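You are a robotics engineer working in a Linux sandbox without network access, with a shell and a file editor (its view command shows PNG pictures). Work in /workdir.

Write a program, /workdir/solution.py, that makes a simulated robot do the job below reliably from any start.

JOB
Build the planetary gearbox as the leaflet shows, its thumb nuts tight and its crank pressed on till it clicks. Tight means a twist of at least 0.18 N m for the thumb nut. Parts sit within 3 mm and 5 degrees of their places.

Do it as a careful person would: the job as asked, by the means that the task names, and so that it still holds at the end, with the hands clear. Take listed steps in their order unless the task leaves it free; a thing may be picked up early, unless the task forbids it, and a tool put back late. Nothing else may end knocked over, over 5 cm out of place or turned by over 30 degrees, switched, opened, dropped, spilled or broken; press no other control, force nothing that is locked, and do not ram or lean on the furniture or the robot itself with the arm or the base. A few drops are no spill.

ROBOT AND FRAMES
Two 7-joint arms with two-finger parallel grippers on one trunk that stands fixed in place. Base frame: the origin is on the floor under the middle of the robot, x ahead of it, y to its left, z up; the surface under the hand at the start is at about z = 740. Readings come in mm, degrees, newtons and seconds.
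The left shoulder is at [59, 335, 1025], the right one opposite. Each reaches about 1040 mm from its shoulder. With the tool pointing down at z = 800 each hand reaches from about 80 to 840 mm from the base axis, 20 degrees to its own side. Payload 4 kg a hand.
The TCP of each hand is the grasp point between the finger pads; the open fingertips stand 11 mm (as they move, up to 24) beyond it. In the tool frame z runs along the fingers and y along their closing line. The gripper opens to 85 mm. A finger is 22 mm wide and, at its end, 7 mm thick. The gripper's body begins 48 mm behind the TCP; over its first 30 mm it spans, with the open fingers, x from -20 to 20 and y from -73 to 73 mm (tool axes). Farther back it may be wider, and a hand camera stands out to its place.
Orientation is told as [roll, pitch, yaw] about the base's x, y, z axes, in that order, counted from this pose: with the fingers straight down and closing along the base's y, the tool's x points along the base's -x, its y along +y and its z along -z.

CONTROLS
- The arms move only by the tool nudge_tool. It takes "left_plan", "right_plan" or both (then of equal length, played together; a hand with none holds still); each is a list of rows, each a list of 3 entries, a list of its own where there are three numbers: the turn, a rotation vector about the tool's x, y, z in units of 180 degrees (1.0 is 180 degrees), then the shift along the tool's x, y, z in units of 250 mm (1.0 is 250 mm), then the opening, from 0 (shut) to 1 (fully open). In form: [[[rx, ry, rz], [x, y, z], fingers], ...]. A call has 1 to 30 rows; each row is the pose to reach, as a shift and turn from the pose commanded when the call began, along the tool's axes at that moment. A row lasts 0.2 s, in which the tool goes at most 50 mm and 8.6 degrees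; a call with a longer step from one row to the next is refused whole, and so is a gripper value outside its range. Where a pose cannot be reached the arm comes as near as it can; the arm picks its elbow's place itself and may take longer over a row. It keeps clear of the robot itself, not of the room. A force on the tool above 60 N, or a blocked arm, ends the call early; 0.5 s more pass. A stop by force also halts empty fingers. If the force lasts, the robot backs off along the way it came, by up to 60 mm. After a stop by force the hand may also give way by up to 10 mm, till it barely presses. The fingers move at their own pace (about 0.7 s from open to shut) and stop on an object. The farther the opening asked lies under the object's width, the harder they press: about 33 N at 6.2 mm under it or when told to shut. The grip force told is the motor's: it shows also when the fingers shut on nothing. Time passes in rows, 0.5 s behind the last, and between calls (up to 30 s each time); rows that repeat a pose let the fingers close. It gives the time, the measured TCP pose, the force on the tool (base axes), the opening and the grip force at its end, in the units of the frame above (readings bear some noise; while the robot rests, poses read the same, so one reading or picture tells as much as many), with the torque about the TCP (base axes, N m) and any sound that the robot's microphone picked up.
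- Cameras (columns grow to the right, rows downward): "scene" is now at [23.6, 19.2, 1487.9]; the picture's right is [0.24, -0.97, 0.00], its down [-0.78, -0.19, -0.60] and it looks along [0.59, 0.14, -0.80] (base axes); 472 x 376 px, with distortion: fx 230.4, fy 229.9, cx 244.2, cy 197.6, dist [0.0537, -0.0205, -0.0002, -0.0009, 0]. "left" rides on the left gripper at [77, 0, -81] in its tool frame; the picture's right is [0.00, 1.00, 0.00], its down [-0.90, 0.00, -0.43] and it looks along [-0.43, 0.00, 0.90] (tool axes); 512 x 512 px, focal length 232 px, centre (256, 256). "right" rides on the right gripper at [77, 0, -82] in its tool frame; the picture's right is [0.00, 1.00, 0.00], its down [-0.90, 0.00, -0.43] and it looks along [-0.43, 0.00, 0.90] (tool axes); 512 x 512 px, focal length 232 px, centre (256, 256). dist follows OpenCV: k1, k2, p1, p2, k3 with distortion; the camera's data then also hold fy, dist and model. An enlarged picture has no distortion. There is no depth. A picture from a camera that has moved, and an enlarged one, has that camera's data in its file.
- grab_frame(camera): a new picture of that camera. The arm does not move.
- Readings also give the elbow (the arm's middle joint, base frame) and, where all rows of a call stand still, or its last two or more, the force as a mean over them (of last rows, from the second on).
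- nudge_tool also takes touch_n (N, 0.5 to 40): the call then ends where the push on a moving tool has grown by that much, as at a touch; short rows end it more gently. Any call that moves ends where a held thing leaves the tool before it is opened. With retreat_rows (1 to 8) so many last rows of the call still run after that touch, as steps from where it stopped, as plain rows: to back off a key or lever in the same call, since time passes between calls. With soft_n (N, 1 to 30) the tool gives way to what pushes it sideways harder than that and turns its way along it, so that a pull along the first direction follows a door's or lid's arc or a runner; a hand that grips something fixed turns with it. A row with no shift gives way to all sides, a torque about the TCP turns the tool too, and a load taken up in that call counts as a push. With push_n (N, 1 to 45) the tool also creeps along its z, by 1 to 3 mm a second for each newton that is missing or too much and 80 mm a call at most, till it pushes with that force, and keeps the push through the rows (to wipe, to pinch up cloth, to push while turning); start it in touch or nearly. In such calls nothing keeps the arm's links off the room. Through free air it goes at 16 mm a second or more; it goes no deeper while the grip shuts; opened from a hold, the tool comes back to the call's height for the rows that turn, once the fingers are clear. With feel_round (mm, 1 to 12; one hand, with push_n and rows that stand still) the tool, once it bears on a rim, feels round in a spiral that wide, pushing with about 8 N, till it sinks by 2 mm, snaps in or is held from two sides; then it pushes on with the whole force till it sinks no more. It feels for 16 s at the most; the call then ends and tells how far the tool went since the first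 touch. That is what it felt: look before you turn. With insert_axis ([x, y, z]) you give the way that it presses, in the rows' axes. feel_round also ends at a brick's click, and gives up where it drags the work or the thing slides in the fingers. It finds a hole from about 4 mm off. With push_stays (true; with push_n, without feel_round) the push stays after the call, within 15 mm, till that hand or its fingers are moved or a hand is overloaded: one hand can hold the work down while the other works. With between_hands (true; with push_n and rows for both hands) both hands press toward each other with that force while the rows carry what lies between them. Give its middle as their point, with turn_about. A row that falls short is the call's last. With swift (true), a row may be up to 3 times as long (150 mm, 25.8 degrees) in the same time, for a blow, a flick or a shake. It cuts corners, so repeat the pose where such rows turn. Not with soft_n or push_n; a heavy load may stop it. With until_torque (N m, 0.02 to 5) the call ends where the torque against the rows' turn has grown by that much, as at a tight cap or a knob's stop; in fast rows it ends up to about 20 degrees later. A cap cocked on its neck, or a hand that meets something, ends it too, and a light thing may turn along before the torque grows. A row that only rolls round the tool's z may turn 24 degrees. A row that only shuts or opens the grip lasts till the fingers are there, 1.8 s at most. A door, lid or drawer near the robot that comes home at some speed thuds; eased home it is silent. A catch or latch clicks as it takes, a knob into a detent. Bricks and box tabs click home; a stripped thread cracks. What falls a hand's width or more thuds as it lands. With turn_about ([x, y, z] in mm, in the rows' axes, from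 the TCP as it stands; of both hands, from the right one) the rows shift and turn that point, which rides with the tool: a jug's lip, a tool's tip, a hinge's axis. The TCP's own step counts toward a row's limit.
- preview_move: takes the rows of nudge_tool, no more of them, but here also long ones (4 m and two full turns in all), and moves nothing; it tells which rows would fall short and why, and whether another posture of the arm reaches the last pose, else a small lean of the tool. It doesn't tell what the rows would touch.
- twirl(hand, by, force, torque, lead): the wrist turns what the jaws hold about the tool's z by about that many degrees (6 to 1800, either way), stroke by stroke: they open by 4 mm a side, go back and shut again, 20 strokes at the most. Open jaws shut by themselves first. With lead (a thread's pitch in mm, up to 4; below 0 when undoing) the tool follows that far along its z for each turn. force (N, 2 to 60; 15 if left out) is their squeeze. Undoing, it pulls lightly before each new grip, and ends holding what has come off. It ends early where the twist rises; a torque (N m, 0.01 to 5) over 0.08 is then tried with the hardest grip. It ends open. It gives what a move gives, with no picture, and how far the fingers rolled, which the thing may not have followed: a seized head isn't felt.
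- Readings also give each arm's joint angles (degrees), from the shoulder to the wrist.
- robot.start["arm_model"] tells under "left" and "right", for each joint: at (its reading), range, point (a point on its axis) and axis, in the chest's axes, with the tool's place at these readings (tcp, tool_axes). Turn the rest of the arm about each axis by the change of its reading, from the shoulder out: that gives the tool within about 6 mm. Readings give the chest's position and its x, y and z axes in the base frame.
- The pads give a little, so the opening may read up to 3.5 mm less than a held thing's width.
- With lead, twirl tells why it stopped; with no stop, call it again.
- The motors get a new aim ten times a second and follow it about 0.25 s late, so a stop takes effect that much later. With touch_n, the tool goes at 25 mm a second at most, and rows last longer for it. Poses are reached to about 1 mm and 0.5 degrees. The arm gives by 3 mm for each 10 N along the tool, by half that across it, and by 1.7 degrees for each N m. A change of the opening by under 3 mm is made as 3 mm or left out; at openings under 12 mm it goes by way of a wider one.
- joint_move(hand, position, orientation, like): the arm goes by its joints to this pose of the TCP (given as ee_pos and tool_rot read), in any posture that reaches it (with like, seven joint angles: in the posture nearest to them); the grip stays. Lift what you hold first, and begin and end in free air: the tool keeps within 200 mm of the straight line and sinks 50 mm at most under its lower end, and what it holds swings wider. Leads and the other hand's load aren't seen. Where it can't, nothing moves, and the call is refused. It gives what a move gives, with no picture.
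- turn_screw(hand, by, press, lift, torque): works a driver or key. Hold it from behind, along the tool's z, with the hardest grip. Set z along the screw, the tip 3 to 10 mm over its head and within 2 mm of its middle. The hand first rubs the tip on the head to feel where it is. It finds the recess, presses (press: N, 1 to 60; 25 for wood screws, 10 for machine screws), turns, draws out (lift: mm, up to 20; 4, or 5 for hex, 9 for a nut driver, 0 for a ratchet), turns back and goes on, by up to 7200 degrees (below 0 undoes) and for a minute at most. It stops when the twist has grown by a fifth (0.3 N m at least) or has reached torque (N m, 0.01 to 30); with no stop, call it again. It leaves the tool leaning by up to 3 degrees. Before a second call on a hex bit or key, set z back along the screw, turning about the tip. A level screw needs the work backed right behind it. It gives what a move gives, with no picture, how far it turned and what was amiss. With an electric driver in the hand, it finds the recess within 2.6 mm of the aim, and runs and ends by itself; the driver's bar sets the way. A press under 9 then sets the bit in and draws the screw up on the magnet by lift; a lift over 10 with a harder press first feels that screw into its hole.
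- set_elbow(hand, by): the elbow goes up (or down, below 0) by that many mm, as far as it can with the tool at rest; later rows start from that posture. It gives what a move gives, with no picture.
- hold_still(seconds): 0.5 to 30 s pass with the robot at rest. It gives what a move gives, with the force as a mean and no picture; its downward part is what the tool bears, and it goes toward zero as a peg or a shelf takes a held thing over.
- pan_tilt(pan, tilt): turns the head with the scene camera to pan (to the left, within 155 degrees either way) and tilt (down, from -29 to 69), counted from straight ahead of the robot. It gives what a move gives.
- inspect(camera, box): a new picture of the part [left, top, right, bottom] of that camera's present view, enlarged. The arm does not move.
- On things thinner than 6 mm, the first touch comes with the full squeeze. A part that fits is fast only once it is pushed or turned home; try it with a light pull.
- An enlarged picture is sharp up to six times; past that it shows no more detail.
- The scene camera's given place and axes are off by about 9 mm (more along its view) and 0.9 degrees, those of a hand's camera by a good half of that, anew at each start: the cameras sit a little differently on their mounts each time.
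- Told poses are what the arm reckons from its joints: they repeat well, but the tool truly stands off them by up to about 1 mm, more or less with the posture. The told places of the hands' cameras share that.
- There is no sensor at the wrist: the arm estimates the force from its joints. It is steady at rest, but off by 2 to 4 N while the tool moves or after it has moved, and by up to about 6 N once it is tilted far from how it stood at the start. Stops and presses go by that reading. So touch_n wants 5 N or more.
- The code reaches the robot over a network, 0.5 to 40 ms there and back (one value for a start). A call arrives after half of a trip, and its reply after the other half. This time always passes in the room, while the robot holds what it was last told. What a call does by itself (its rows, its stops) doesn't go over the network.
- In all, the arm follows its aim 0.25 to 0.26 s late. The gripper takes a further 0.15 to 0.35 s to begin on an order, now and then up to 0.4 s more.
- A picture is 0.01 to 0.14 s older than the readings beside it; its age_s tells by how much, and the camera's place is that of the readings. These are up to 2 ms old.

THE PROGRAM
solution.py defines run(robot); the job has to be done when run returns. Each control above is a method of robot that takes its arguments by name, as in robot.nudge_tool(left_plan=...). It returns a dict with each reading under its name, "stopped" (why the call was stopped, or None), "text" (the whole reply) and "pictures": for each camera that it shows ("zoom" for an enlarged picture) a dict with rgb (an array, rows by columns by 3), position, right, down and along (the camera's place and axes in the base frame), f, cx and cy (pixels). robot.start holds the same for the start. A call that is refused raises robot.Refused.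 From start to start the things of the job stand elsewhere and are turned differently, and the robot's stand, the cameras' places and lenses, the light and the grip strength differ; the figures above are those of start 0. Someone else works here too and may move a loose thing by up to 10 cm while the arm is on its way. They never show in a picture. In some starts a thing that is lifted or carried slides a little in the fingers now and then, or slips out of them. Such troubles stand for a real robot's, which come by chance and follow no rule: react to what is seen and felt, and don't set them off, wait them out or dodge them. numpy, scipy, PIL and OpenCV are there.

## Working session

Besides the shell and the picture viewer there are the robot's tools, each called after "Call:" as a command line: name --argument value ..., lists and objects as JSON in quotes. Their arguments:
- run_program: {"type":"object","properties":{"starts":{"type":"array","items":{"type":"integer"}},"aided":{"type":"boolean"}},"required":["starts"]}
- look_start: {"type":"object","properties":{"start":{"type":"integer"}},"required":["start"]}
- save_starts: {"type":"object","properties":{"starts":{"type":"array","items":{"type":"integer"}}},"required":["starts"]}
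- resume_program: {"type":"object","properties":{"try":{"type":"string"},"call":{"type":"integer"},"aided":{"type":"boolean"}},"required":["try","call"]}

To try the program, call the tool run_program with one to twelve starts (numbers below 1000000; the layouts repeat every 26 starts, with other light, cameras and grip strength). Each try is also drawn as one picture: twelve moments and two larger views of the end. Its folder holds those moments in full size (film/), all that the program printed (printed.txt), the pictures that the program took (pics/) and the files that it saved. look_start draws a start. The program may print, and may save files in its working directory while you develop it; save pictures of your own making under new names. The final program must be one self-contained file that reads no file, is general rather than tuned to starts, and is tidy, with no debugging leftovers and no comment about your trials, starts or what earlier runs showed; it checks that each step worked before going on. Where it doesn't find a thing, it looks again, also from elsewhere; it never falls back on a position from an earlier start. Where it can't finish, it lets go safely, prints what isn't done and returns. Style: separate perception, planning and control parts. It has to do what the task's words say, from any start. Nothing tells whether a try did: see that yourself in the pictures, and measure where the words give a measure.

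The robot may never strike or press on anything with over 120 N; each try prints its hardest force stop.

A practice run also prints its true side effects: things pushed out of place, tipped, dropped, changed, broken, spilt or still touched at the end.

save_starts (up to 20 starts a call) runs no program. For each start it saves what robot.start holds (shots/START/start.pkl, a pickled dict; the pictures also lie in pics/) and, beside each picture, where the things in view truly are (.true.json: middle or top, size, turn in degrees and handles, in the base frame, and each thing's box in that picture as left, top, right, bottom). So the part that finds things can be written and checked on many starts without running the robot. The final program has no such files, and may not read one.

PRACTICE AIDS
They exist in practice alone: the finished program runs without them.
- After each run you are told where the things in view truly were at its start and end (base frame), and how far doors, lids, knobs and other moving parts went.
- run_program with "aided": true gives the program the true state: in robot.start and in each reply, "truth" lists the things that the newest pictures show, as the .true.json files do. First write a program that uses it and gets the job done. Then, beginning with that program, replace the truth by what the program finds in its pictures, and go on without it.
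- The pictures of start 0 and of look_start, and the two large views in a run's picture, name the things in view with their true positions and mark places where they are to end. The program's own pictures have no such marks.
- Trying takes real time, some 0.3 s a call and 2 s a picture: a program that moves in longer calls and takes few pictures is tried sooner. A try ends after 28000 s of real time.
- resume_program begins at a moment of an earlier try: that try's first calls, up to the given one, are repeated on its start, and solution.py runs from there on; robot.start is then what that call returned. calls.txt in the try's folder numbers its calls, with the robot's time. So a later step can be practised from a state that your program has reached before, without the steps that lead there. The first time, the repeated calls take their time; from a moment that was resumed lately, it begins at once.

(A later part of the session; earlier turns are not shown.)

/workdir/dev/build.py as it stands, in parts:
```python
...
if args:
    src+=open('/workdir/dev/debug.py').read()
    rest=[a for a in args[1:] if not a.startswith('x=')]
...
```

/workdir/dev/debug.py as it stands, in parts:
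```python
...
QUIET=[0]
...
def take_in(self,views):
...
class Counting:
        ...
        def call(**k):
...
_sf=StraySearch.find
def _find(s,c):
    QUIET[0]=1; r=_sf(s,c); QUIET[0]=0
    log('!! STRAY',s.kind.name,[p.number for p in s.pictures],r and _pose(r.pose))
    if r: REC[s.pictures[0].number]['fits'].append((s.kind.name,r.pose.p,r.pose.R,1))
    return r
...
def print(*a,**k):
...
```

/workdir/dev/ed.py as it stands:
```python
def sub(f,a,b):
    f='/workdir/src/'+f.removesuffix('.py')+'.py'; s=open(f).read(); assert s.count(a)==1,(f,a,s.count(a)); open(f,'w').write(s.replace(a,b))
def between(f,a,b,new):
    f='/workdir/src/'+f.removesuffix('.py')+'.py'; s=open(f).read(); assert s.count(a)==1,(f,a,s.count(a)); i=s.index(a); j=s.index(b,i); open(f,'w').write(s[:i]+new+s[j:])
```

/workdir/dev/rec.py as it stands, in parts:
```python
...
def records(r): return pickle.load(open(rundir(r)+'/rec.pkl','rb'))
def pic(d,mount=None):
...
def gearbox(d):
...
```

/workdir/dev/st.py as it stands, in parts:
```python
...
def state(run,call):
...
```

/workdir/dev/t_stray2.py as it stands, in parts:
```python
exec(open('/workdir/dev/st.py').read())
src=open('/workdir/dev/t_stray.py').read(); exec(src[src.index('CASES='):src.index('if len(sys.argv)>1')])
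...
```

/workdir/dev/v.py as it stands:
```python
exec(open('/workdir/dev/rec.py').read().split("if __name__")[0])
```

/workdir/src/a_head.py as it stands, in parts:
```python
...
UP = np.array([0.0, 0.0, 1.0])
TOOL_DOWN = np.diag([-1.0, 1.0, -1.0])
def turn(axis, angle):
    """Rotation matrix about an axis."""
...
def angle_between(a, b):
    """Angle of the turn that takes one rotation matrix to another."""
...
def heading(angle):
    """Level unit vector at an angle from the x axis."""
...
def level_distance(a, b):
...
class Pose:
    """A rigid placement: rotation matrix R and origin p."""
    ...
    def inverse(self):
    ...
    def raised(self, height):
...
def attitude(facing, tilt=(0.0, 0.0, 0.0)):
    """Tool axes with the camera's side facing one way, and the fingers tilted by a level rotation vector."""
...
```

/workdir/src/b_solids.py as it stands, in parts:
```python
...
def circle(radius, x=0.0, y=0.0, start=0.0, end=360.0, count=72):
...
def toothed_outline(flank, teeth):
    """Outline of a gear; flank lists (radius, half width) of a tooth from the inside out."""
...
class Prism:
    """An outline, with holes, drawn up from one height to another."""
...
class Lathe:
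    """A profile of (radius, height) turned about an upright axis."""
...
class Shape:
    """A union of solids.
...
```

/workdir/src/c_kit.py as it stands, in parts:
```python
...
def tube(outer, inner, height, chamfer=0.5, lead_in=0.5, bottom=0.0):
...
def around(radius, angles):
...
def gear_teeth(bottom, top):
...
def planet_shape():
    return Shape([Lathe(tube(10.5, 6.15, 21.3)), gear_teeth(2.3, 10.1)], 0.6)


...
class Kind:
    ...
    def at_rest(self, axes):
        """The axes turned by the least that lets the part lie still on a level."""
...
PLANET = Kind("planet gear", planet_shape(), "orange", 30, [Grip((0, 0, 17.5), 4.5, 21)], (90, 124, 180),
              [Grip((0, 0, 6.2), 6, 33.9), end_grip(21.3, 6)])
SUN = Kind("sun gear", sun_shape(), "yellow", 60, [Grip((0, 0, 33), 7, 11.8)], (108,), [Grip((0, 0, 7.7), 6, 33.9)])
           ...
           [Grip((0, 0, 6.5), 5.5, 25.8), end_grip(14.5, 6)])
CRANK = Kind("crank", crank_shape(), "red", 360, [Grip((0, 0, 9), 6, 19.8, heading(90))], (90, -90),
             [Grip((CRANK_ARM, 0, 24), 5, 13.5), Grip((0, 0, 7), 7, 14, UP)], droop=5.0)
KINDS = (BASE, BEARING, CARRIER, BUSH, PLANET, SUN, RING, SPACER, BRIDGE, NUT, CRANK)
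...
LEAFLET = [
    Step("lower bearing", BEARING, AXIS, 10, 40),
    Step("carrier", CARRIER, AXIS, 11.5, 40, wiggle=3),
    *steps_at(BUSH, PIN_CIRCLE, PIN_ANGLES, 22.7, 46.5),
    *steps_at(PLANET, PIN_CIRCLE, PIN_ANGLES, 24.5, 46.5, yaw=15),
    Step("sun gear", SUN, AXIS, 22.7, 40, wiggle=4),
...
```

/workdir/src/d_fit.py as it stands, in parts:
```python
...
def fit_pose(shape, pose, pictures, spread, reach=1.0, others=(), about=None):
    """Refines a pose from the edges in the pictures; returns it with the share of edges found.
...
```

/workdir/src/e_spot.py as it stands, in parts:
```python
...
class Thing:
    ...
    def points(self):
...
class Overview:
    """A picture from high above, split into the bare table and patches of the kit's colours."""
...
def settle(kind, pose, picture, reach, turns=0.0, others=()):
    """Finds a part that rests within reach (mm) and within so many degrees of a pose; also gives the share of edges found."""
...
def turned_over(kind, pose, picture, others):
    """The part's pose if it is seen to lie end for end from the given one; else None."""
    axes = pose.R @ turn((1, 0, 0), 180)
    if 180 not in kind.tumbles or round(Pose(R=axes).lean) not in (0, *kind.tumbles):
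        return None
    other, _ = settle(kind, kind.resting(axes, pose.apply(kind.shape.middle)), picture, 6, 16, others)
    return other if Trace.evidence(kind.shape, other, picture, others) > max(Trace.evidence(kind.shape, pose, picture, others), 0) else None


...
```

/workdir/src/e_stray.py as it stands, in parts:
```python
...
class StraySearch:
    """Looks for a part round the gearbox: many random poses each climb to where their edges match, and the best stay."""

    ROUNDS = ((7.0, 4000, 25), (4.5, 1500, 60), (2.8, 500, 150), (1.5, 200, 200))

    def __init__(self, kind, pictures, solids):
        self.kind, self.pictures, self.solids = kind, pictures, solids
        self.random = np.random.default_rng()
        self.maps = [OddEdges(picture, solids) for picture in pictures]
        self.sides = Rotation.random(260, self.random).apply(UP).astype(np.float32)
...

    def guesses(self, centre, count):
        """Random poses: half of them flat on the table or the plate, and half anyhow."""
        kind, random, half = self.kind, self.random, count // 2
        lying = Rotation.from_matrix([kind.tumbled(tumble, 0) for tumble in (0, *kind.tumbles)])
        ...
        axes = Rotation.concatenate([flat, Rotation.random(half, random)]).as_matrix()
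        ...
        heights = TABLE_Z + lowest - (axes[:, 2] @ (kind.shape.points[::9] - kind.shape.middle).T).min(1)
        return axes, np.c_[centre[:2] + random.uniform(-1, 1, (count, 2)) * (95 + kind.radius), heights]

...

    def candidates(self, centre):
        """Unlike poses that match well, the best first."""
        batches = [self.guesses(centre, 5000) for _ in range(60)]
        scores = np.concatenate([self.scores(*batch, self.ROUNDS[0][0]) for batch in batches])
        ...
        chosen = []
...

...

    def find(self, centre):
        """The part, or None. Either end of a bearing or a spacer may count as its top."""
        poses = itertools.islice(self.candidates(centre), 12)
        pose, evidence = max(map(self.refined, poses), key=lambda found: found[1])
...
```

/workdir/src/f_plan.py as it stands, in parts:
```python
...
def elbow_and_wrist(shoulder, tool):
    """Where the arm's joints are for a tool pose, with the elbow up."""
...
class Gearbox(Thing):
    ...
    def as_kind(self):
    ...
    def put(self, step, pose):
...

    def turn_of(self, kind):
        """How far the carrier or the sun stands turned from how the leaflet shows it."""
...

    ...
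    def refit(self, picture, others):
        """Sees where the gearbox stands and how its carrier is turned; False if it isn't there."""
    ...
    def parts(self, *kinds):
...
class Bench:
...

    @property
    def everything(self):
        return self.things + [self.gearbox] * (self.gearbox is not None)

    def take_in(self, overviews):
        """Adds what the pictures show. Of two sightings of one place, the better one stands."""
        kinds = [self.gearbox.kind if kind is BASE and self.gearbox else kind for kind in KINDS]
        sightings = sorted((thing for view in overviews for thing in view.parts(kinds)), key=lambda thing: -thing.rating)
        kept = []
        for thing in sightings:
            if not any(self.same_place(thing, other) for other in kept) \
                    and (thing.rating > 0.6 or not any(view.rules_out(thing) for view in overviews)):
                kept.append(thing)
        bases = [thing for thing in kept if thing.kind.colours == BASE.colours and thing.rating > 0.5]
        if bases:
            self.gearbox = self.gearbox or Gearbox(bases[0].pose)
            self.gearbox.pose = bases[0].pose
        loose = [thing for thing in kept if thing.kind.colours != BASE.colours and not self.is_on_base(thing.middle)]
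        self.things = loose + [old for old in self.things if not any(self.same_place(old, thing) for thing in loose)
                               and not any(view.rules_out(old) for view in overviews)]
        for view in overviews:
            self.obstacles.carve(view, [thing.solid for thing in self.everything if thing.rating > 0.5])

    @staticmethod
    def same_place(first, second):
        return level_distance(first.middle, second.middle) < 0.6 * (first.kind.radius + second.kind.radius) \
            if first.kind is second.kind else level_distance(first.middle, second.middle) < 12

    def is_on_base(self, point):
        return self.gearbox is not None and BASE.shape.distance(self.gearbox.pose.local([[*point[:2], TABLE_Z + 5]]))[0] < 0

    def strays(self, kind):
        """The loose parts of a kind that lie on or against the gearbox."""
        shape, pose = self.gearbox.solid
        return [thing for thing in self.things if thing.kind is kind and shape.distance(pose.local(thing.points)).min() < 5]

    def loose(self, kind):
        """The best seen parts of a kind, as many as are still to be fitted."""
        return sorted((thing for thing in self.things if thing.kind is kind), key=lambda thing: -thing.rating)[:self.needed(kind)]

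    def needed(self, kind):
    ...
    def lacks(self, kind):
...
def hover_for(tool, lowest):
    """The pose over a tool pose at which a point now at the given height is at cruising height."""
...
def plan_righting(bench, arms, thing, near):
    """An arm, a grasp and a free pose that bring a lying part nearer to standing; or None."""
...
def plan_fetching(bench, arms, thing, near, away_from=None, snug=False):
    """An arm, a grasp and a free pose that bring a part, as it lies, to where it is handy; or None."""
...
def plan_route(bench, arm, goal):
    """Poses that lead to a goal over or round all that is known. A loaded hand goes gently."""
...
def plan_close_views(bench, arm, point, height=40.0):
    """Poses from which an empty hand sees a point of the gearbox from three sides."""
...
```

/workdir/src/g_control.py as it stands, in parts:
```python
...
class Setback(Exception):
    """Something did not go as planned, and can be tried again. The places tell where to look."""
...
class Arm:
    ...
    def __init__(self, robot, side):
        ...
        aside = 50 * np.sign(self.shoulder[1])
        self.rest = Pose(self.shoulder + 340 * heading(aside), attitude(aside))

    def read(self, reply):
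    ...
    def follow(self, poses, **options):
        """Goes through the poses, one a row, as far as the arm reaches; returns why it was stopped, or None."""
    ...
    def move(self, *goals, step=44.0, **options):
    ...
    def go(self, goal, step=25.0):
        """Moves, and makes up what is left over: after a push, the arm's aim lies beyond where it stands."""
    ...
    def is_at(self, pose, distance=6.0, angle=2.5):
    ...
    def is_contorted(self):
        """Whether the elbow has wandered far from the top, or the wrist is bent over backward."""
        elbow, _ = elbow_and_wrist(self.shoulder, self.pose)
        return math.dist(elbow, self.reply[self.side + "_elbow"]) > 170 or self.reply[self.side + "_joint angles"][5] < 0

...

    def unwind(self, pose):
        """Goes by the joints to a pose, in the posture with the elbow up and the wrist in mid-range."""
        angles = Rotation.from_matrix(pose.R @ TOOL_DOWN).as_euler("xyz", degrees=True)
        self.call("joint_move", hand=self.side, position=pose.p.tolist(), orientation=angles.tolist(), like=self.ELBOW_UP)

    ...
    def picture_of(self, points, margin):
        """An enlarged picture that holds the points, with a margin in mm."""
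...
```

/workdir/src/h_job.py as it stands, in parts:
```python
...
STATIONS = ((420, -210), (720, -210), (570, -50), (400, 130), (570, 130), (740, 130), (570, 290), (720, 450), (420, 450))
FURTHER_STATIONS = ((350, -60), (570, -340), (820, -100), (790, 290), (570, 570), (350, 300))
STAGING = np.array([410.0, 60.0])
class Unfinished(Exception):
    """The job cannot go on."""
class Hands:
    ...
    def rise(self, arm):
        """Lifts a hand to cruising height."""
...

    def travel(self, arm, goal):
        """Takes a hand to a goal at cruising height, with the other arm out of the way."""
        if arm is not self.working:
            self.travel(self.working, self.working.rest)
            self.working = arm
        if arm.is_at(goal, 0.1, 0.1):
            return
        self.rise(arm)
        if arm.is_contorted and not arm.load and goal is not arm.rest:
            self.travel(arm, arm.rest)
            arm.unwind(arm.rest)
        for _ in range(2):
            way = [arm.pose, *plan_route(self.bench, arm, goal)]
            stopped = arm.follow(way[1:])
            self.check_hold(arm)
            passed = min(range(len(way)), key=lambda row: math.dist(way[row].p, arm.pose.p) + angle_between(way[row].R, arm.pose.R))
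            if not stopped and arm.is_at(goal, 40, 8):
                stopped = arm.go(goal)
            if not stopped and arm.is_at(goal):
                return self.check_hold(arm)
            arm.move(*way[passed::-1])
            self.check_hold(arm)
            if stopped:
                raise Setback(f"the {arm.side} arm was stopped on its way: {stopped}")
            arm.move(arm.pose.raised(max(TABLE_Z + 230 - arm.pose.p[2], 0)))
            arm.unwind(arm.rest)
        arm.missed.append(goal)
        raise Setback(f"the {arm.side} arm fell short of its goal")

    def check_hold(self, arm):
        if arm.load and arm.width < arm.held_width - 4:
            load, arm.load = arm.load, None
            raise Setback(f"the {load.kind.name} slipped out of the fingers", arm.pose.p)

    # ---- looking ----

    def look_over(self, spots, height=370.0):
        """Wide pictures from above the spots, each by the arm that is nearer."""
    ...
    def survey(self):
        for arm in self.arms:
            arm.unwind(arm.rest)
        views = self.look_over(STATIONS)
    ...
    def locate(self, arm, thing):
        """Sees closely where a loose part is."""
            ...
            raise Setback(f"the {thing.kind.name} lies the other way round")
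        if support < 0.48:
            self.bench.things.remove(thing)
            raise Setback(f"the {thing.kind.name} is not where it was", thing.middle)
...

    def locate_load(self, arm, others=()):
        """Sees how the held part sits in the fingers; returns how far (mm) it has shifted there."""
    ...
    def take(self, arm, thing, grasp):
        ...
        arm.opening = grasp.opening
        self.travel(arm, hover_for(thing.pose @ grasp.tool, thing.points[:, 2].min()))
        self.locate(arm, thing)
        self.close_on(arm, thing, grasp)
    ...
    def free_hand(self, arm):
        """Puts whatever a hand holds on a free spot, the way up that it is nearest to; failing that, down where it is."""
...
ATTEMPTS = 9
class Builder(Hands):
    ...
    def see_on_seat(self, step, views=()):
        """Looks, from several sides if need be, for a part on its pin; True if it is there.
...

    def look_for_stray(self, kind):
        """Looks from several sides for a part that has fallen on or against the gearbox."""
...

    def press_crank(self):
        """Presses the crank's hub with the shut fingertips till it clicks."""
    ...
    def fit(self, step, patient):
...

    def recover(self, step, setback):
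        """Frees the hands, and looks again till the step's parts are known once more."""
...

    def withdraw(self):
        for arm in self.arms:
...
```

View /workdir/pics/sheet.png

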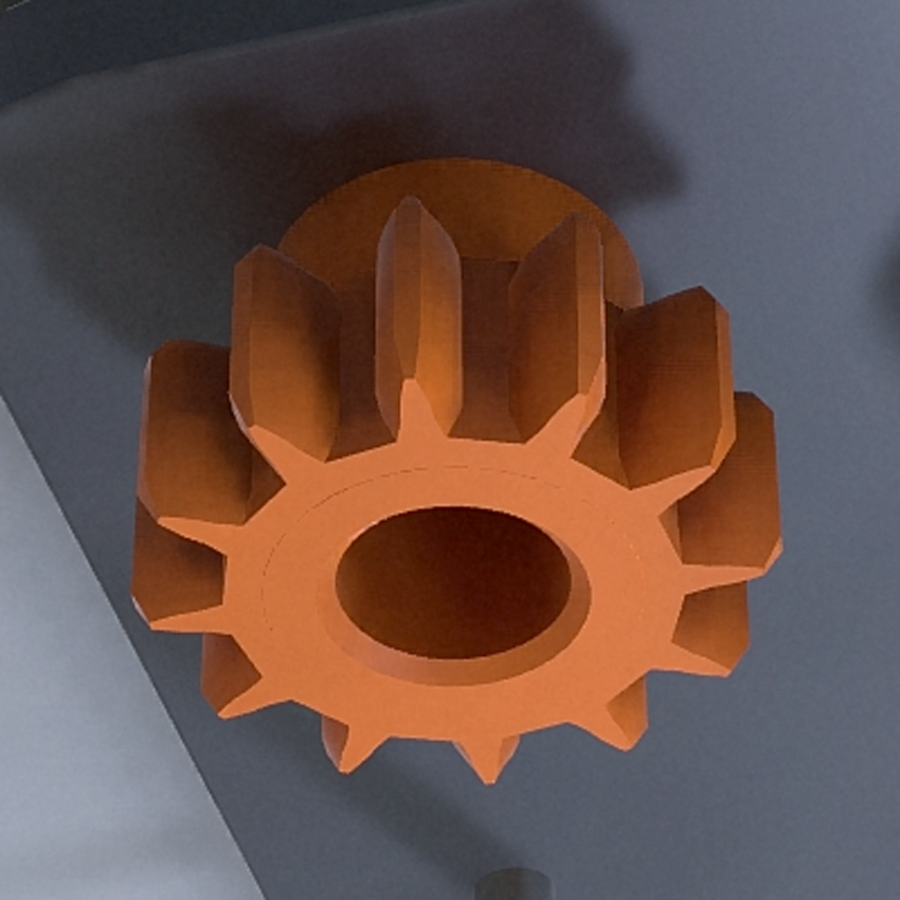

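```bash
cd /workdir && cat src/b_solids.py | sed -n 1,200p; grep -n "droop\|tumbles" src/*.py | cut -c1-170
```

```text
# ======================================================================================
# Shapes: solids with a distance field and with edges that a camera can see
# ======================================================================================

def sample_polygon(corners, spacing):
    """Evenly spread points on a closed polygon, with the direction of their sides."""
    corners = np.asarray(corners, float)
    sides = np.roll(corners, -1, axis=0) - corners
    lengths = np.linalg.norm(sides, axis=1)
    ends = np.cumsum(lengths)
    count = max(8, round(ends[-1] / spacing))
    along = (np.arange(count) + 0.5) * ends[-1] / count
    side = np.searchsorted(ends, along)
    directions = sides[side] / lengths[side, None]
    return corners[side] + directions * (along - ends[side] + lengths[side])[:, None], directions


def circle(radius, x=0.0, y=0.0, start=0.0, end=360.0, count=72):
    angles = np.radians(np.linspace(start, end, count, endpoint=end - start < 360))
    return np.c_[x + radius * np.cos(angles), y + radius * np.sin(angles)]


def turned_outline(outline, angle):
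    return np.asarray(outline, float) @ turn(UP, angle)[:2, :2].T


def toothed_outline(flank, teeth):
    """Outline of a gear; flank lists (radius, half width) of a tooth from the inside out."""
    side = [(math.sqrt(r * r - w * w), w) for r, w in flank]
    tooth = [(x, -w) for x, w in side] + side[::-1]
    return np.vstack([turned_outline(tooth, 360 * i / teeth) for i in range(teeth)])


class Field:
    """Signed distance to a flat region; polygons within polygons are holes."""

    CELL = 0.1

    def __init__(self, *polygons):
        corners = np.vstack(polygons)
        self.low, self.high = corners.min(0) - 3, corners.max(0) + 3
        columns, rows = np.ceil((self.high - self.low) / self.CELL).astype(int) + 1
        inside = np.zeros((rows, columns), np.uint8)
        fine = [np.round((np.asarray(p) - self.low) / self.CELL * 16).astype(np.int32) for p in polygons]
        cv2.fillPoly(inside, fine, 1, shift=4)
        outward = cv2.distanceTransform(1 - inside, cv2.DIST_L2, 5)
        inward = cv2.distanceTransform(inside, cv2.DIST_L2, 5)
        self.values = (outward - np.maximum(inward - 1, 0)) * self.CELL

    def __call__(self, a, b):
        a_in, b_in = np.clip(a, self.low[0], self.high[0]), np.clip(b, self.low[1], self.high[1])
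        near = self.values[np.rint((b_in - self.low[1]) / self.CELL).astype(int),
                           np.rint((a_in - self.low[0]) / self.CELL).astype(int)]
        beyond = np.hypot(a - a_in, b - b_in)
        return np.where(beyond > 0, np.hypot(near, beyond), near)


class Prism:
    """An outline, with holes, drawn up from one height to another."""

    def __init__(self, outline, bottom, top, holes=(), edges=True):
        self.loops = [np.asarray(loop, float) for loop in (outline, *holes)]
        self.bottom, self.top, self.has_edges = bottom, top, edges
        self.field = Field(*self.loops)

    def distance(self, points):
        across = self.field(points[:, 0], points[:, 1])
        along = np.maximum(self.bottom - points[:, 2], points[:, 2] - self.top)
        return np.where((across > 0) & (along > 0), np.hypot(across, along), np.maximum(across, along))

    def edges(self, spacing):
        if not self.has_edges:
            return []
        found = [level_edge(loop, z, spacing) for loop in self.loops for z in (self.bottom, self.top)]
        for loop in self.loops:
            ahead, behind = np.roll(loop, -1, axis=0) - loop, loop - np.roll(loop, 1, axis=0)
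            cosine = (ahead * behind).sum(1) / np.linalg.norm(ahead, axis=1) / np.linalg.norm(behind, axis=1)
            found += [upright_edge(corner, self.bottom, self.top, spacing) for corner in loop[cosine < 0.7]]
        return found

    def contours(self, eye, spacing):
        return []


class Lathe:
    """A profile of (radius, height) turned about an upright axis."""

    def __init__(self, profile, at=(0.0, 0.0)):
        self.profile, self.at = np.asarray(profile, float), np.asarray(at, float)
        self.field = Field(np.where(self.profile[:, :1] > 0, self.profile, self.profile - [2, 0]))

    def distance(self, points):
        return self.field(np.hypot(*(points[:, :2] - self.at).T), points[:, 2])

    def edges(self, spacing):
        return [level_edge(circle(r, *self.at, count=180), z, spacing) for r, z in self.profile if r > 0]

    def contours(self, eye, spacing):
        """The lines along which the cylinders turn away from the eye."""
        away = eye[:2] - self.at
        found = []
        for (r, z0), (r1, z1) in zip(self.profile, np.roll(self.profile, -1, axis=0)):
            if r == r1 and 0 < r < np.linalg.norm(away) and z1 - z0 > spacing:
                half = math.degrees(math.acos(r / np.linalg.norm(away)))
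                found += [upright_edge(self.at + r * heading(bearing_of(away) + side * half)[:2], z0, z1, spacing)
                          for side in (-1, 1)]
        return found


def level_edge(outline, z, spacing):
    points, directions = sample_polygon(outline, spacing)
    return np.c_[points, np.full(len(points), z)], np.c_[directions, np.zeros(len(points))]


def upright_edge(corner, bottom, top, spacing):
    heights = np.arange(bottom + spacing / 2, top, spacing)
    return np.c_[np.tile(corner, (len(heights), 1)), heights], np.tile(UP, (len(heights), 1))


class Shape:
    """A union of solids.

    marks: further (outline, height) pairs that show as edges.
    clarity: how well its edges match in a good picture; less where faces of one colour meet.
    """

    def __init__(self, solids, spacing, marks=(), clarity=0.83):
        self.solids, self.spacing, self.clarity = solids, spacing, clarity
        edges = [level_edge(outline, z, spacing) for outline, z in marks]
        for solid in solids:
            for points, directions in solid.edges(spacing):
                bare = np.ones(len(points), bool)
                for other in solids:
                    if other is not solid:
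                        bare &= other.distance(points) > 0.11
                edges.append((points[bare], directions[bare]))
        self.points = np.vstack([points for points, _ in edges])
        self.directions = np.vstack([directions for _, directions in edges])
        self.middle = (self.points.min(0) + self.points.max(0)) / 2
        self.radius = float(np.linalg.norm(self.points - self.middle, axis=1).max())

    def distance(self, points):
        return np.min([solid.distance(points) for solid in self.solids], axis=0)

    def hides(self, points, eye, margin=-0.09):
        """Which of the points the shape hides from the eye; all in the shape's own frame."""
        rays = eye - points
        length = np.linalg.norm(rays, axis=1)
        rays /= length[:, None]
        nearest = ((self.middle - points) * rays).sum(1)
        miss = ((self.middle - points) ** 2).sum(1) - nearest ** 2
        half = np.sqrt(np.maximum((self.radius + 2) ** 2 - miss, 0))
        gone, end = np.maximum(nearest - half, 0.3), np.minimum(nearest + half, length)
        hidden = np.zeros(len(points), bool)
        live = np.flatnonzero(gone < end)
        while len(live):
            room = self.distance(points[live] + rays[live] * gone[live, None])
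            hidden[live] = room < margin
            gone[live] += np.maximum(room - max(margin, 0), 0.5)
            live = live[~hidden[live] & (gone[live] < end[live])]
        return hidden

    def edges_seen_from(self, eye):
        contours = [line for solid in self.solids for line in solid.contours(eye, self.spacing)]
        points = np.vstack([self.points] + [p for p, _ in contours])
        directions = np.vstack([self.directions] + [d for _, d in contours])
        seen = ~self.hides(points, eye)
        return points[seen], directions[seen]


class Group:
    """Shapes held together in fixed places; it can be fitted like a single shape."""

    clarity = 0.83

    def __init__(self, members):
        self.members = list(members)
        self.points = np.vstack([pose.apply(shape.points) for shape, pose in self.members])
        self.middle = (self.points.min(0) + self.points.max(0)) / 2
        self.radius = float(np.linalg.norm(self.points - self.middle, axis=1).max())

    def distance(self, points):
        return np.min([shape.distance(pose.local(points)) for shape, pose in self.members], axis=0)

    def hides(self, points, eye, margin=-0.09):
        return np.any([shape.hides(pose.local(points), pose.local(eye), margin) for shape, pose in self.members], axis=0)

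    def edges_seen_from(self, eye):
        found = []
        for index, (shape, pose) in enumerate(self.members):
            points, directions = shape.edges_seen_from(pose.local(eye))
            points, directions = pose.apply(points), directions @ pose.R.T
            for other, at in self.members[:index] + self.members[index + 1:]:
                seen = ~other.hides(at.local(points), at.local(eye))
                points, directions = points[seen], directions[seen]
            found.append((points, directions))
        return np.vstack([points for points, _ in found]), np.vstack([directions for _, directions in found])
src/c_kit.py:119:    tumbles: the turns about its x axis that lead from standing upright to its other ways of lying.
src/c_kit.py:120:    droop: how far its x axis then slopes down.
src/c_kit.py:123:    def __init__(self, name, shape, colours, period, grips, tumbles=(), spare_grips=(), droop=0.0):
src/c_kit.py:125:        self.grips, self.spare_grips, self.tumbles, self.droop = grips, list(spare_grips), tumbles, droop
src/c_kit.py:132:        return turn(UP, yaw) @ turn((0, 1, 0), self.droop if tumble else 0) @ turn((1, 0, 0), tumble)
src/c_kit.py:137:        ups = [axes @ (self.tumbled(tumble, 0) @ turn(UP, spin))[2] for tumble in (0, *self.tumbles) for spin in spins]
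src/c_kit.py:163:             [Grip((CRANK_ARM, 0, 24), 5, 13.5), Grip((0, 0, 7), 7, 14, UP)], droop=5.0)
src/e_spot.py:158:        for tumble in (0, *kind.tumbles):
src/e_spot.py:190:    if 180 not in kind.tumbles or round(Pose(R=axes).lean) not in (0, *kind.tumbles):
src/e_stray.py:69:        lying = Rotation.from_matrix([kind.tumbled(tumble, 0) for tumble in (0, *kind.tumbles)])
src/f_plan.py:337:    turn_by = min(lean, 95) if lean < 150 else 180 - abs(next(iter(thing.kind.tumbles), 90))
```

```bash
cd /workdir && cat > /tmp/t2.py <<'E'
import sys; sys.argv=['x']; __name__='m'
exec(open('/workdir/dev/rec.py').read())
def variant(ends,topend,bore):
    so=[Lathe([(6.15,bore),(6.15+bore,0),(8,0),(8,0.3),(10.5,0.3),(10.5,20.8),(10,21.3),(6.65,21.3),(6.15,20.8)]) if 0 else Lathe(tube(10.5,6.15,21.3)),gear_teeth(2.3,10.1)]
    thin=toothed_outline([(12.1,1.25),(16.3,0.25)],12)
    if ends: so.append(Prism(thin,0,2.3,[circle(bore)]))
    if topend: so.append(Prism(thin,10.1,topend,[circle(8)]))
    return Shape(so,0.6)
V={'old':variant(0,0,7),'end':variant(1,0,7.1),'both':variant(1,12,7.1)}
cases=[]
for r in ('034_start26','034_start28','034_start31','034_start33','024_start9'):
    for i,d in enumerate(records(r)):
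        f=[x for x in d['fits'] if x[0]=='planet gear']
        if f and f[-1][3]>0.33 and not (r=='034_start26' and i>106): cases.append((r,i,d,f[-1]))
print(len(cases))
tot={k:[] for k in V}
for r,i,d,f in cases[::2]+[c for c in cases if c[1]==106]:
    p=pic(d); pose=Pose(f[1],f[2]); oth=[gearbox(d).solid] if d['gearbox'] else []
    out=[]
    for k,sh in V.items():
        q,s=fit_pose(sh,pose,[p],(2,2,1,1,1,4),1.0,oth); tot[k].append(s); out.append(f'{k} {s:.2f} {np.linalg.norm(q.p-pose.p):.1f}')
    if i==106 or len(tot['old'])%4==0: print(r,i,round(pose.lean),round(pose.p[2]),bool(d['load']),out)
print({k:np.mean(v).round(3) for k,v in tot.items()})
E
OMP_NUM_THREADS=1 timeout 500 python3 -u /tmp/t2.py
```

```text
78
034_start26 106 179 771 False ['old 0.48 1.3', 'end 0.68 1.1', 'both 0.68 1.1']
034_start28 19 0 743 False ['old 0.79 0.2', 'end 0.79 0.2', 'both 0.78 0.2']
034_start28 93 180 761 False ['old 0.41 0.3', 'end 0.28 0.7', 'both 0.28 0.7']
034_start28 104 180 761 False ['old 0.46 1.3', 'end 0.32 1.5', 'both 0.32 1.4']
034_start31 85 1 826 True ['old 0.75 0.0', 'end 0.74 0.2', 'both 0.77 0.4']
034_start31 99 0 763 False ['old 0.81 0.8', 'end 0.81 0.8', 'both 0.80 0.8']
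034_start33 72 0 826 True ['old 0.86 0.3', 'end 0.85 0.4', 'both 0.83 0.5']
034_start33 86 0 765 False ['old 0.79 0.4', 'end 0.80 0.4', 'both 0.79 0.3']
024_start9 19 0 737 False ['old 0.74 0.1', 'end 0.74 0.1', 'both 0.73 0.1']
024_start9 71 180 761 False ['old 0.44 0.6', 'end 0.30 1.0', 'both 0.30 0.9']
034_start26 106 179 771 False ['old 0.48 1.3', 'end 0.68 1.1', 'both 0.68 1.1']
{'old': np.float64(0.694), 'end': np.float64(0.665), 'both': np.float64(0.657)}
```

```bash
cd /workdir && cat > /tmp/e1.py <<'E'
exec(open('/workdir/dev/ed.py').read())
sub('c_kit','''    return Shape([Lathe(tube(10.5, 6.15, 21.3)), gear_teeth(2.3, 10.1)], 0.6)''',
'''    tapered_ends = Prism(toothed_outline([(12.1, 1.25), (16.3, 0.25)], 12), 0, 2.3, [circle(7.1)])
    return Shape([Lathe(tube(10.5, 6.15, 21.3)), tapered_ends, gear_teeth(2.3, 10.1)], 0.6)''')
sub('c_kit',"    droop: how far its x axis then slopes down.","    droops: for some of these, how far its x axis then slopes down.")
sub('c_kit',"spare_grips=(), droop=0.0):","spare_grips=(), droops=()):")
sub('c_kit',"self.tumbles, self.droop = grips, list(spare_grips), tumbles, droop","self.tumbles, self.droops = grips, list(spare_grips), tumbles, dict(droops)")
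sub('c_kit',"self.droop if tumble else 0)","self.droops.get(tumble, 0))")
sub('c_kit',"heading(90))], (90, -90),","heading(90))], (90, -90, 180),")
sub('c_kit',"droop=5.0)","{90: 5, -90: 5, 180: -24})")
sub('e_spot','''    axes = pose.R @ turn((1, 0, 0), 180)
    if 180 not in kind.tumbles or round(Pose(R=axes).lean) not in (0, *kind.tumbles):
        return None
''','''    axes = kind.at_rest(pose.R @ turn((1, 0, 0), 180))
    if 180 not in kind.tumbles or axes[:, 2] @ pose.R[:, 2] > -0.85:
        return None
''')
sub('f_plan',"if lean < 150 else","if lean < 165 else")
sub('e_stray',"    def guesses(self, centre, count):","    def guesses(self, centre, reach, count):")
sub('e_stray',"* (95 + kind.radius), heights]","* reach, heights]")
sub('e_stray',"def candidates(self, centre):","def candidates(self, centre, reach):")
sub('e_stray',"self.guesses(centre, 5000)","self.guesses(centre, reach, 5000)")
sub('e_stray','''    def find(self, centre):
        """The part, or None.''','''    def find(self, centre, reach):
        """The part, within reach (mm) of a point, or None.''')
sub('e_stray',"self.candidates(centre), 12)","self.candidates(centre, reach), 12)")
sub('e_stray',"Looks for a part round the gearbox: many","Looks for a part in any pose: many")
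sub('g_control',"Pose(self.shoulder + 340 * heading(aside), attitude(aside))","Pose(self.shoulder + 390 * heading(aside) - 55 * UP, attitude(aside))")
sub('g_control','''        """Whether the elbow has wandered far from the top, or the wrist is bent over backward."""
        elbow, _ = elbow_and_wrist(self.shoulder, self.pose)
        return math.dist(elbow, self.reply[self.side + "_elbow"]) > 170 or self.reply[self.side + "_joint angles"][5] < 0''',
'''        """Whether the elbow has wandered far from the top, or the shoulder or the wrist is turned over backward."""
        elbow, joints = elbow_and_wrist(self.shoulder, self.pose)[0], self.reply[self.side + "_joint angles"]
        return math.dist(elbow, self.reply[self.side + "_elbow"]) > 170 or abs(joints[0]) > 115 or joints[5] < 0''')
between('h_job','    def travel(self, arm, goal):','    def check_hold','''    def travel(self, arm, goal):
        """Takes a hand to a goal at cruising height, with the other arm out of the way."""
        if arm is not self.working:
            self.travel(self.working, self.working.rest)
            self.working = arm
        if arm.is_at(goal, 0.1, 0.1):
            return
        self.rise(arm)
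        if arm.is_contorted and not arm.load and goal is not arm.rest:
            self.unwind(arm)
        for _ in range(2):
            way = [arm.pose, *plan_route(self.bench, arm, goal)]
            stopped = arm.follow(way[1:])
            self.check_hold(arm)
            passed = min(range(len(way)), key=lambda row: math.dist(way[row].p, arm.pose.p) + angle_between(way[row].R, arm.pose.R))
            if not stopped and arm.is_at(goal, 40, 8):
                stopped = arm.go(goal)
            if not stopped and arm.is_at(goal):
                return self.check_hold(arm)
            arm.move(*way[passed::-1])
            self.check_hold(arm)
            if stopped:
                raise Setback(f"the {arm.side} arm was stopped on its way: {stopped}")
            self.unwind(arm)
        arm.missed.append(goal)
        raise Setback(f"the {arm.side} arm fell short of its goal")

    def unwind(self, arm):
        """Takes an arm to its place of rest, where its joints can go back to their usual posture."""
        arm.move(arm.pose.raised(max(arm.rest.p[2] - arm.pose.p[2], 0)))
        arm.follow(plan_route(self.bench, arm, arm.rest))
        arm.take_usual_posture()
        self.check_hold(arm)

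''')
sub('g_control','''    def unwind(self, pose):
        """Goes by the joints to a pose, in the posture with the elbow up and the wrist in mid-range."""
        angles = Rotation.from_matrix(pose.R @ TOOL_DOWN).as_euler("xyz", degrees=True)
        self.call("joint_move", hand=self.side, position=pose.p.tolist(),''','''    def take_usual_posture(self):
        """Goes by the joints to the place of rest, with the elbow up and the wrist in mid-range."""
        angles = Rotation.from_matrix(self.rest.R @ TOOL_DOWN).as_euler("xyz", degrees=True)
        self.call("joint_move", hand=self.side, position=self.rest.p.tolist(),''')
sub('h_job','''        for arm in self.arms:
            arm.unwind(arm.rest)''','''        for arm in self.arms:
            arm.take_usual_posture()''')
sub('h_job','''        self.travel(arm, hover_for(thing.pose @ grasp.tool, thing.points[:, 2].min()))
        self.locate(arm, thing)''','''        hover = hover_for(thing.pose @ grasp.tool, thing.points[:, 2].min())
        self.travel(arm, hover)
        if arm.is_contorted:
            self.unwind(arm)
            self.travel(arm, hover)
        self.locate(arm, thing)''')
between('h_job','        if support < 0.48:\n            self.bench.things.remove','    def locate_load','''        if support < 0.48 and thing in self.bench.strays(thing.kind):
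            pose, support = fit_pose(thing.kind.shape, pose, [picture], (1, 1, 1, 2, 2, 2), 1.5, others)
            support += 0.1
        if support < 0.48:
            self.bench.things.remove(thing)
            if support > 0.2 and self.look_for_stray(arm, thing.kind, thing):
                raise Setback(f"the {thing.kind.name} lies otherwise than it seemed")
            raise Setback(f"the {thing.kind.name} is not where it was", thing.middle)
        thing.pose, thing.rating = pose, 1.0

    def look_for_stray(self, arm, kind, around):
        """Looks from several sides for a part that may lie any way, at a thing's place or on the gearbox; True if it is found."""
        bench, gearbox, seen = self.bench, self.bench.gearbox, []
        arm.opening = arm.FULL_OPENING
        for view in plan_close_views(bench, arm, around.middle, 45 + kind.radius):
            self.travel(arm, view)
            picture = arm.picture_of(around.points, 15 + 1.3 * kind.radius)
            if around is gearbox:
                gearbox.refit(picture, [])
            seen.append((picture, gearbox.pose))
        for picture, pose in seen:
            picture.tool = gearbox.pose @ pose.inverse() @ picture.tool
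        known = [thing.solid for thing in bench.everything if level_distance(thing.middle, around.middle) < 220 and thing.rating > 0.5]
        search = seen and StraySearch(kind, [picture for picture, _ in seen], known)
        stray = search and search.find(around.middle, 0.85 * around.kind.radius + kind.radius)
        if stray:
            bench.things = [thing for thing in bench.things if not bench.same_place(thing, stray)] + [stray]
        return bool(stray)

''')
between('h_job','    def look_for_stray(self, kind):','    def press_crank','''    def check_planets(self):
        """Sees whether the planets still stand as the sun needs them; one that has turned counts as loose again."""
        gearbox = self.bench.gearbox
        for step in [step for step in gearbox.fitted if step.kind is PLANET]:
            pose = gearbox.take_off(step)
            try:
                self.see_on_seat(step)
            finally:
                if step not in gearbox.fitted and not self.bench.strays(PLANET):
                    gearbox.put(step, pose)
            if step not in gearbox.fitted:
                return

''')
sub('f_plan','''    def turn_of(self, kind):''','''    def take_off(self, step):
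        pose = self.fitted.pop(step).pose
        self.kind = self.as_kind()
        return pose

    def turn_of(self, kind):''')
between('h_job','    def recover(self, step, setback):','    def withdraw','''    @property
    def step(self):
        """The first step that is not done; failing that, the last one."""
        return next((step for step in LEAFLET if step not in self.bench.gearbox.fitted), LEAFLET[-1])

    def recover(self, setback):
        """Frees the hands, and looks again till the step's parts are known once more."""
        bench, step = self.bench, self.step
        for arm in self.arms:
            self.free_hand(arm)
        if setback.places:
            bench.take_in(self.look_over(setback.places))
        for stray in bench.strays(step.kind):
            bench.things.remove(stray)
        if bench.lacks(step.kind) and step not in bench.gearbox.fitted and not self.see_on_seat(step):
            self.look_for_stray(self.left, step.kind, bench.gearbox)
        for spots in (STATIONS, FURTHER_STATIONS):
            if bench.lacks(step.kind):
                bench.take_in(self.look_over(spots))
        if self.step.kind is SUN and not bench.strays(SUN):
            self.check_planets()

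    def persist(self, action, done):
        """Tries an action again and again, recovering from each setback, till it is done."""
        setback = None
        for attempt in range(ATTEMPTS):
            try:
                if setback:
                    self.recover(setback)
                while not done():
                    action(attempt)
                return
            except Setback as trouble:
                setback = trouble
                print(f"{self.step.label}: {setback}")
        raise Unfinished(str(setback))

    def build(self):
        self.survey()
        fitted = self.bench.gearbox.fitted
        for step in LEAFLET:
            self.persist(lambda attempt: self.fit(self.step, patient=attempt < 3), lambda: step in fitted)
        self.persist(lambda attempt: self.press_crank(), lambda: self.has_clicked)

''')
s=open('/workdir/dev/debug.py').read().replace("def _find(s,c):\n    QUIET[0]=1; r=_sf(s,c)","def _find(s,*c):\n    QUIET[0]=1; r=_sf(s,*c)"); open('/workdir/dev/debug.py','w').write(s)
E
python3 /tmp/e1.py; grep -n "unwind" src/*.py; sed -n '/^class OddEdges/,/^    def nearness/p' src/e_stray.py | grep -n "vstack"; cat dev/st.py
```

```text
src/h_job.py:41:            self.unwind(arm)
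src/h_job.py:55:            self.unwind(arm)
src/h_job.py:59:    def unwind(self, arm):
src/h_job.py:202:            self.unwind(arm)
13:        pixels, normals = np.vstack([trace.pixels for trace in traces]), np.vstack([trace.normals for trace in traces])
"""offline state loader"""
exec(open('/workdir/dev/v.py').read())
import zlib,time
for f in sorted(glob.glob('/workdir/src/[g-z]*.py')): exec(open(f).read())
def state(run,call):
    st=pickle.loads(zlib.decompress(open(rundir(run)+f'/state_{call}.pkz','rb').read()))
    r=FakeArm(); r.start=st["start"]; r.Refused=KeyError; b=Builder(r)
    for a,(p,R,o,rep) in zip(b.arms,st['arms']): a.mount=Pose(p,R); a.opening=o; a.read(rep)
    b.bench.things=[Thing(KN[n],Pose(p,R),r) for n,p,R,r in st['things']]
    g=b.bench.gearbox=Gearbox(Pose(*st['gearbox'][:2]))
    for l,p,R in st['gearbox'][2]: g.put(SN[l],Pose(p,R))
    b.bench.obstacles.free_from,b.bench.obstacles.seen=st['map']
    return b
```

```bash
cd /workdir && python3 - <<'E'
exec(open('/workdir/dev/ed.py').read())
sub('h_job',"known = [thing.solid for thing in bench.everything if level_distance(thing.middle, around.middle) < 220 and thing.rating > 0.5]",
"known = [gearbox.solid] + [thing.solid for thing in bench.things\n                                   if level_distance(thing.middle, around.middle) < 220 and thing.rating > 0.5]")
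E
cat > /tmp/t3.py <<'E'
exec(open('/workdir/dev/st.py').read())
b=state('034_start31',892); R=records('034_start31')
ov=Overview(pic(R[209])); print([(t.kind.name,t.middle,round(t.pose.lean),round(t.rating,2)) for t in ov.parts(KINDS)])
ov=Overview(pic(R[213])); th=ov.parts(KINDS); print([(t.kind.name,t.middle,round(t.pose.lean),round(t.rating,2)) for t in th])
cr=[t for t in b.bench.things if t.kind is CRANK][0]
p=pic(R[216]); pose,s=settle(CRANK,cr.pose,p,6,8); print(s); o=turned_over(CRANK,pose,p,[]); print(o and (o.p,o.lean,o.yaw))
print(settle(CRANK,o,p,6,16)[1], [(q.p,q.lean,s) for q,s in [fit_pose(CRANK.shape,o,[p],(2,2,2,4,4,4),1.5)]])
cr.pose=o
t=time.time(); r=plan_righting(b.bench,b.arms,cr,STAGING); print(time.time()-t, r and (r[0].side,(cr.pose@r[1].tool).lean,r[1].width,r[2].p,r[2].lean))
t=time.time(); r=plan_fetching(b.bench,b.arms,cr,STAGING); print(time.time()-t, r and (r[0].side,(cr.pose@r[1].tool).lean,r[1].width,r[2].p,r[2].lean))
t=time.time(); st=StraySearch(CRANK,[p],[b.bench.gearbox.solid]).find(cr.middle,70); print(time.time()-t, st and (st.pose.p,st.pose.lean))
E
OMP_NUM_THREADS=1 timeout 500 python3 -u /tmp/t3.py
```

```text
[('crank', array([575.98, -95.54, 748.88]), 156, 0.83)]
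[('crank', array([576.18, -95.7 , 748.88]), 156, 0.86)]
0.2840839200168495
(array([597.24, -99.08, 756.72]), 155.9999999999995, -7.526474241049327)
0.8614520719560388 [(array([597.73, -99.1 , 758.06]), 158.5112264655747, 0.9123685312678513)]
1.9085698127746582 ('left', 140.09999999999957, 13.5, array([610.78, -74.11, 748.65]), 61.00000000000007)
0.599916934967041 ('right', 179.9999931166568, 19.8, array([412.81,  61.29, 756.72]), 155.9999999999995)
15.488975048065186 (array([597.9 , -99.11, 758.45]), 156.09200217440008)
```

```bash
cd /workdir && python3 - <<'E'
exec(open('/workdir/dev/ed.py').read())
sub('c_kit',"180: -24}","180: -22}")
E
python3 dev/build.py debug x=x_slip.py
```

```text
(no output)
```

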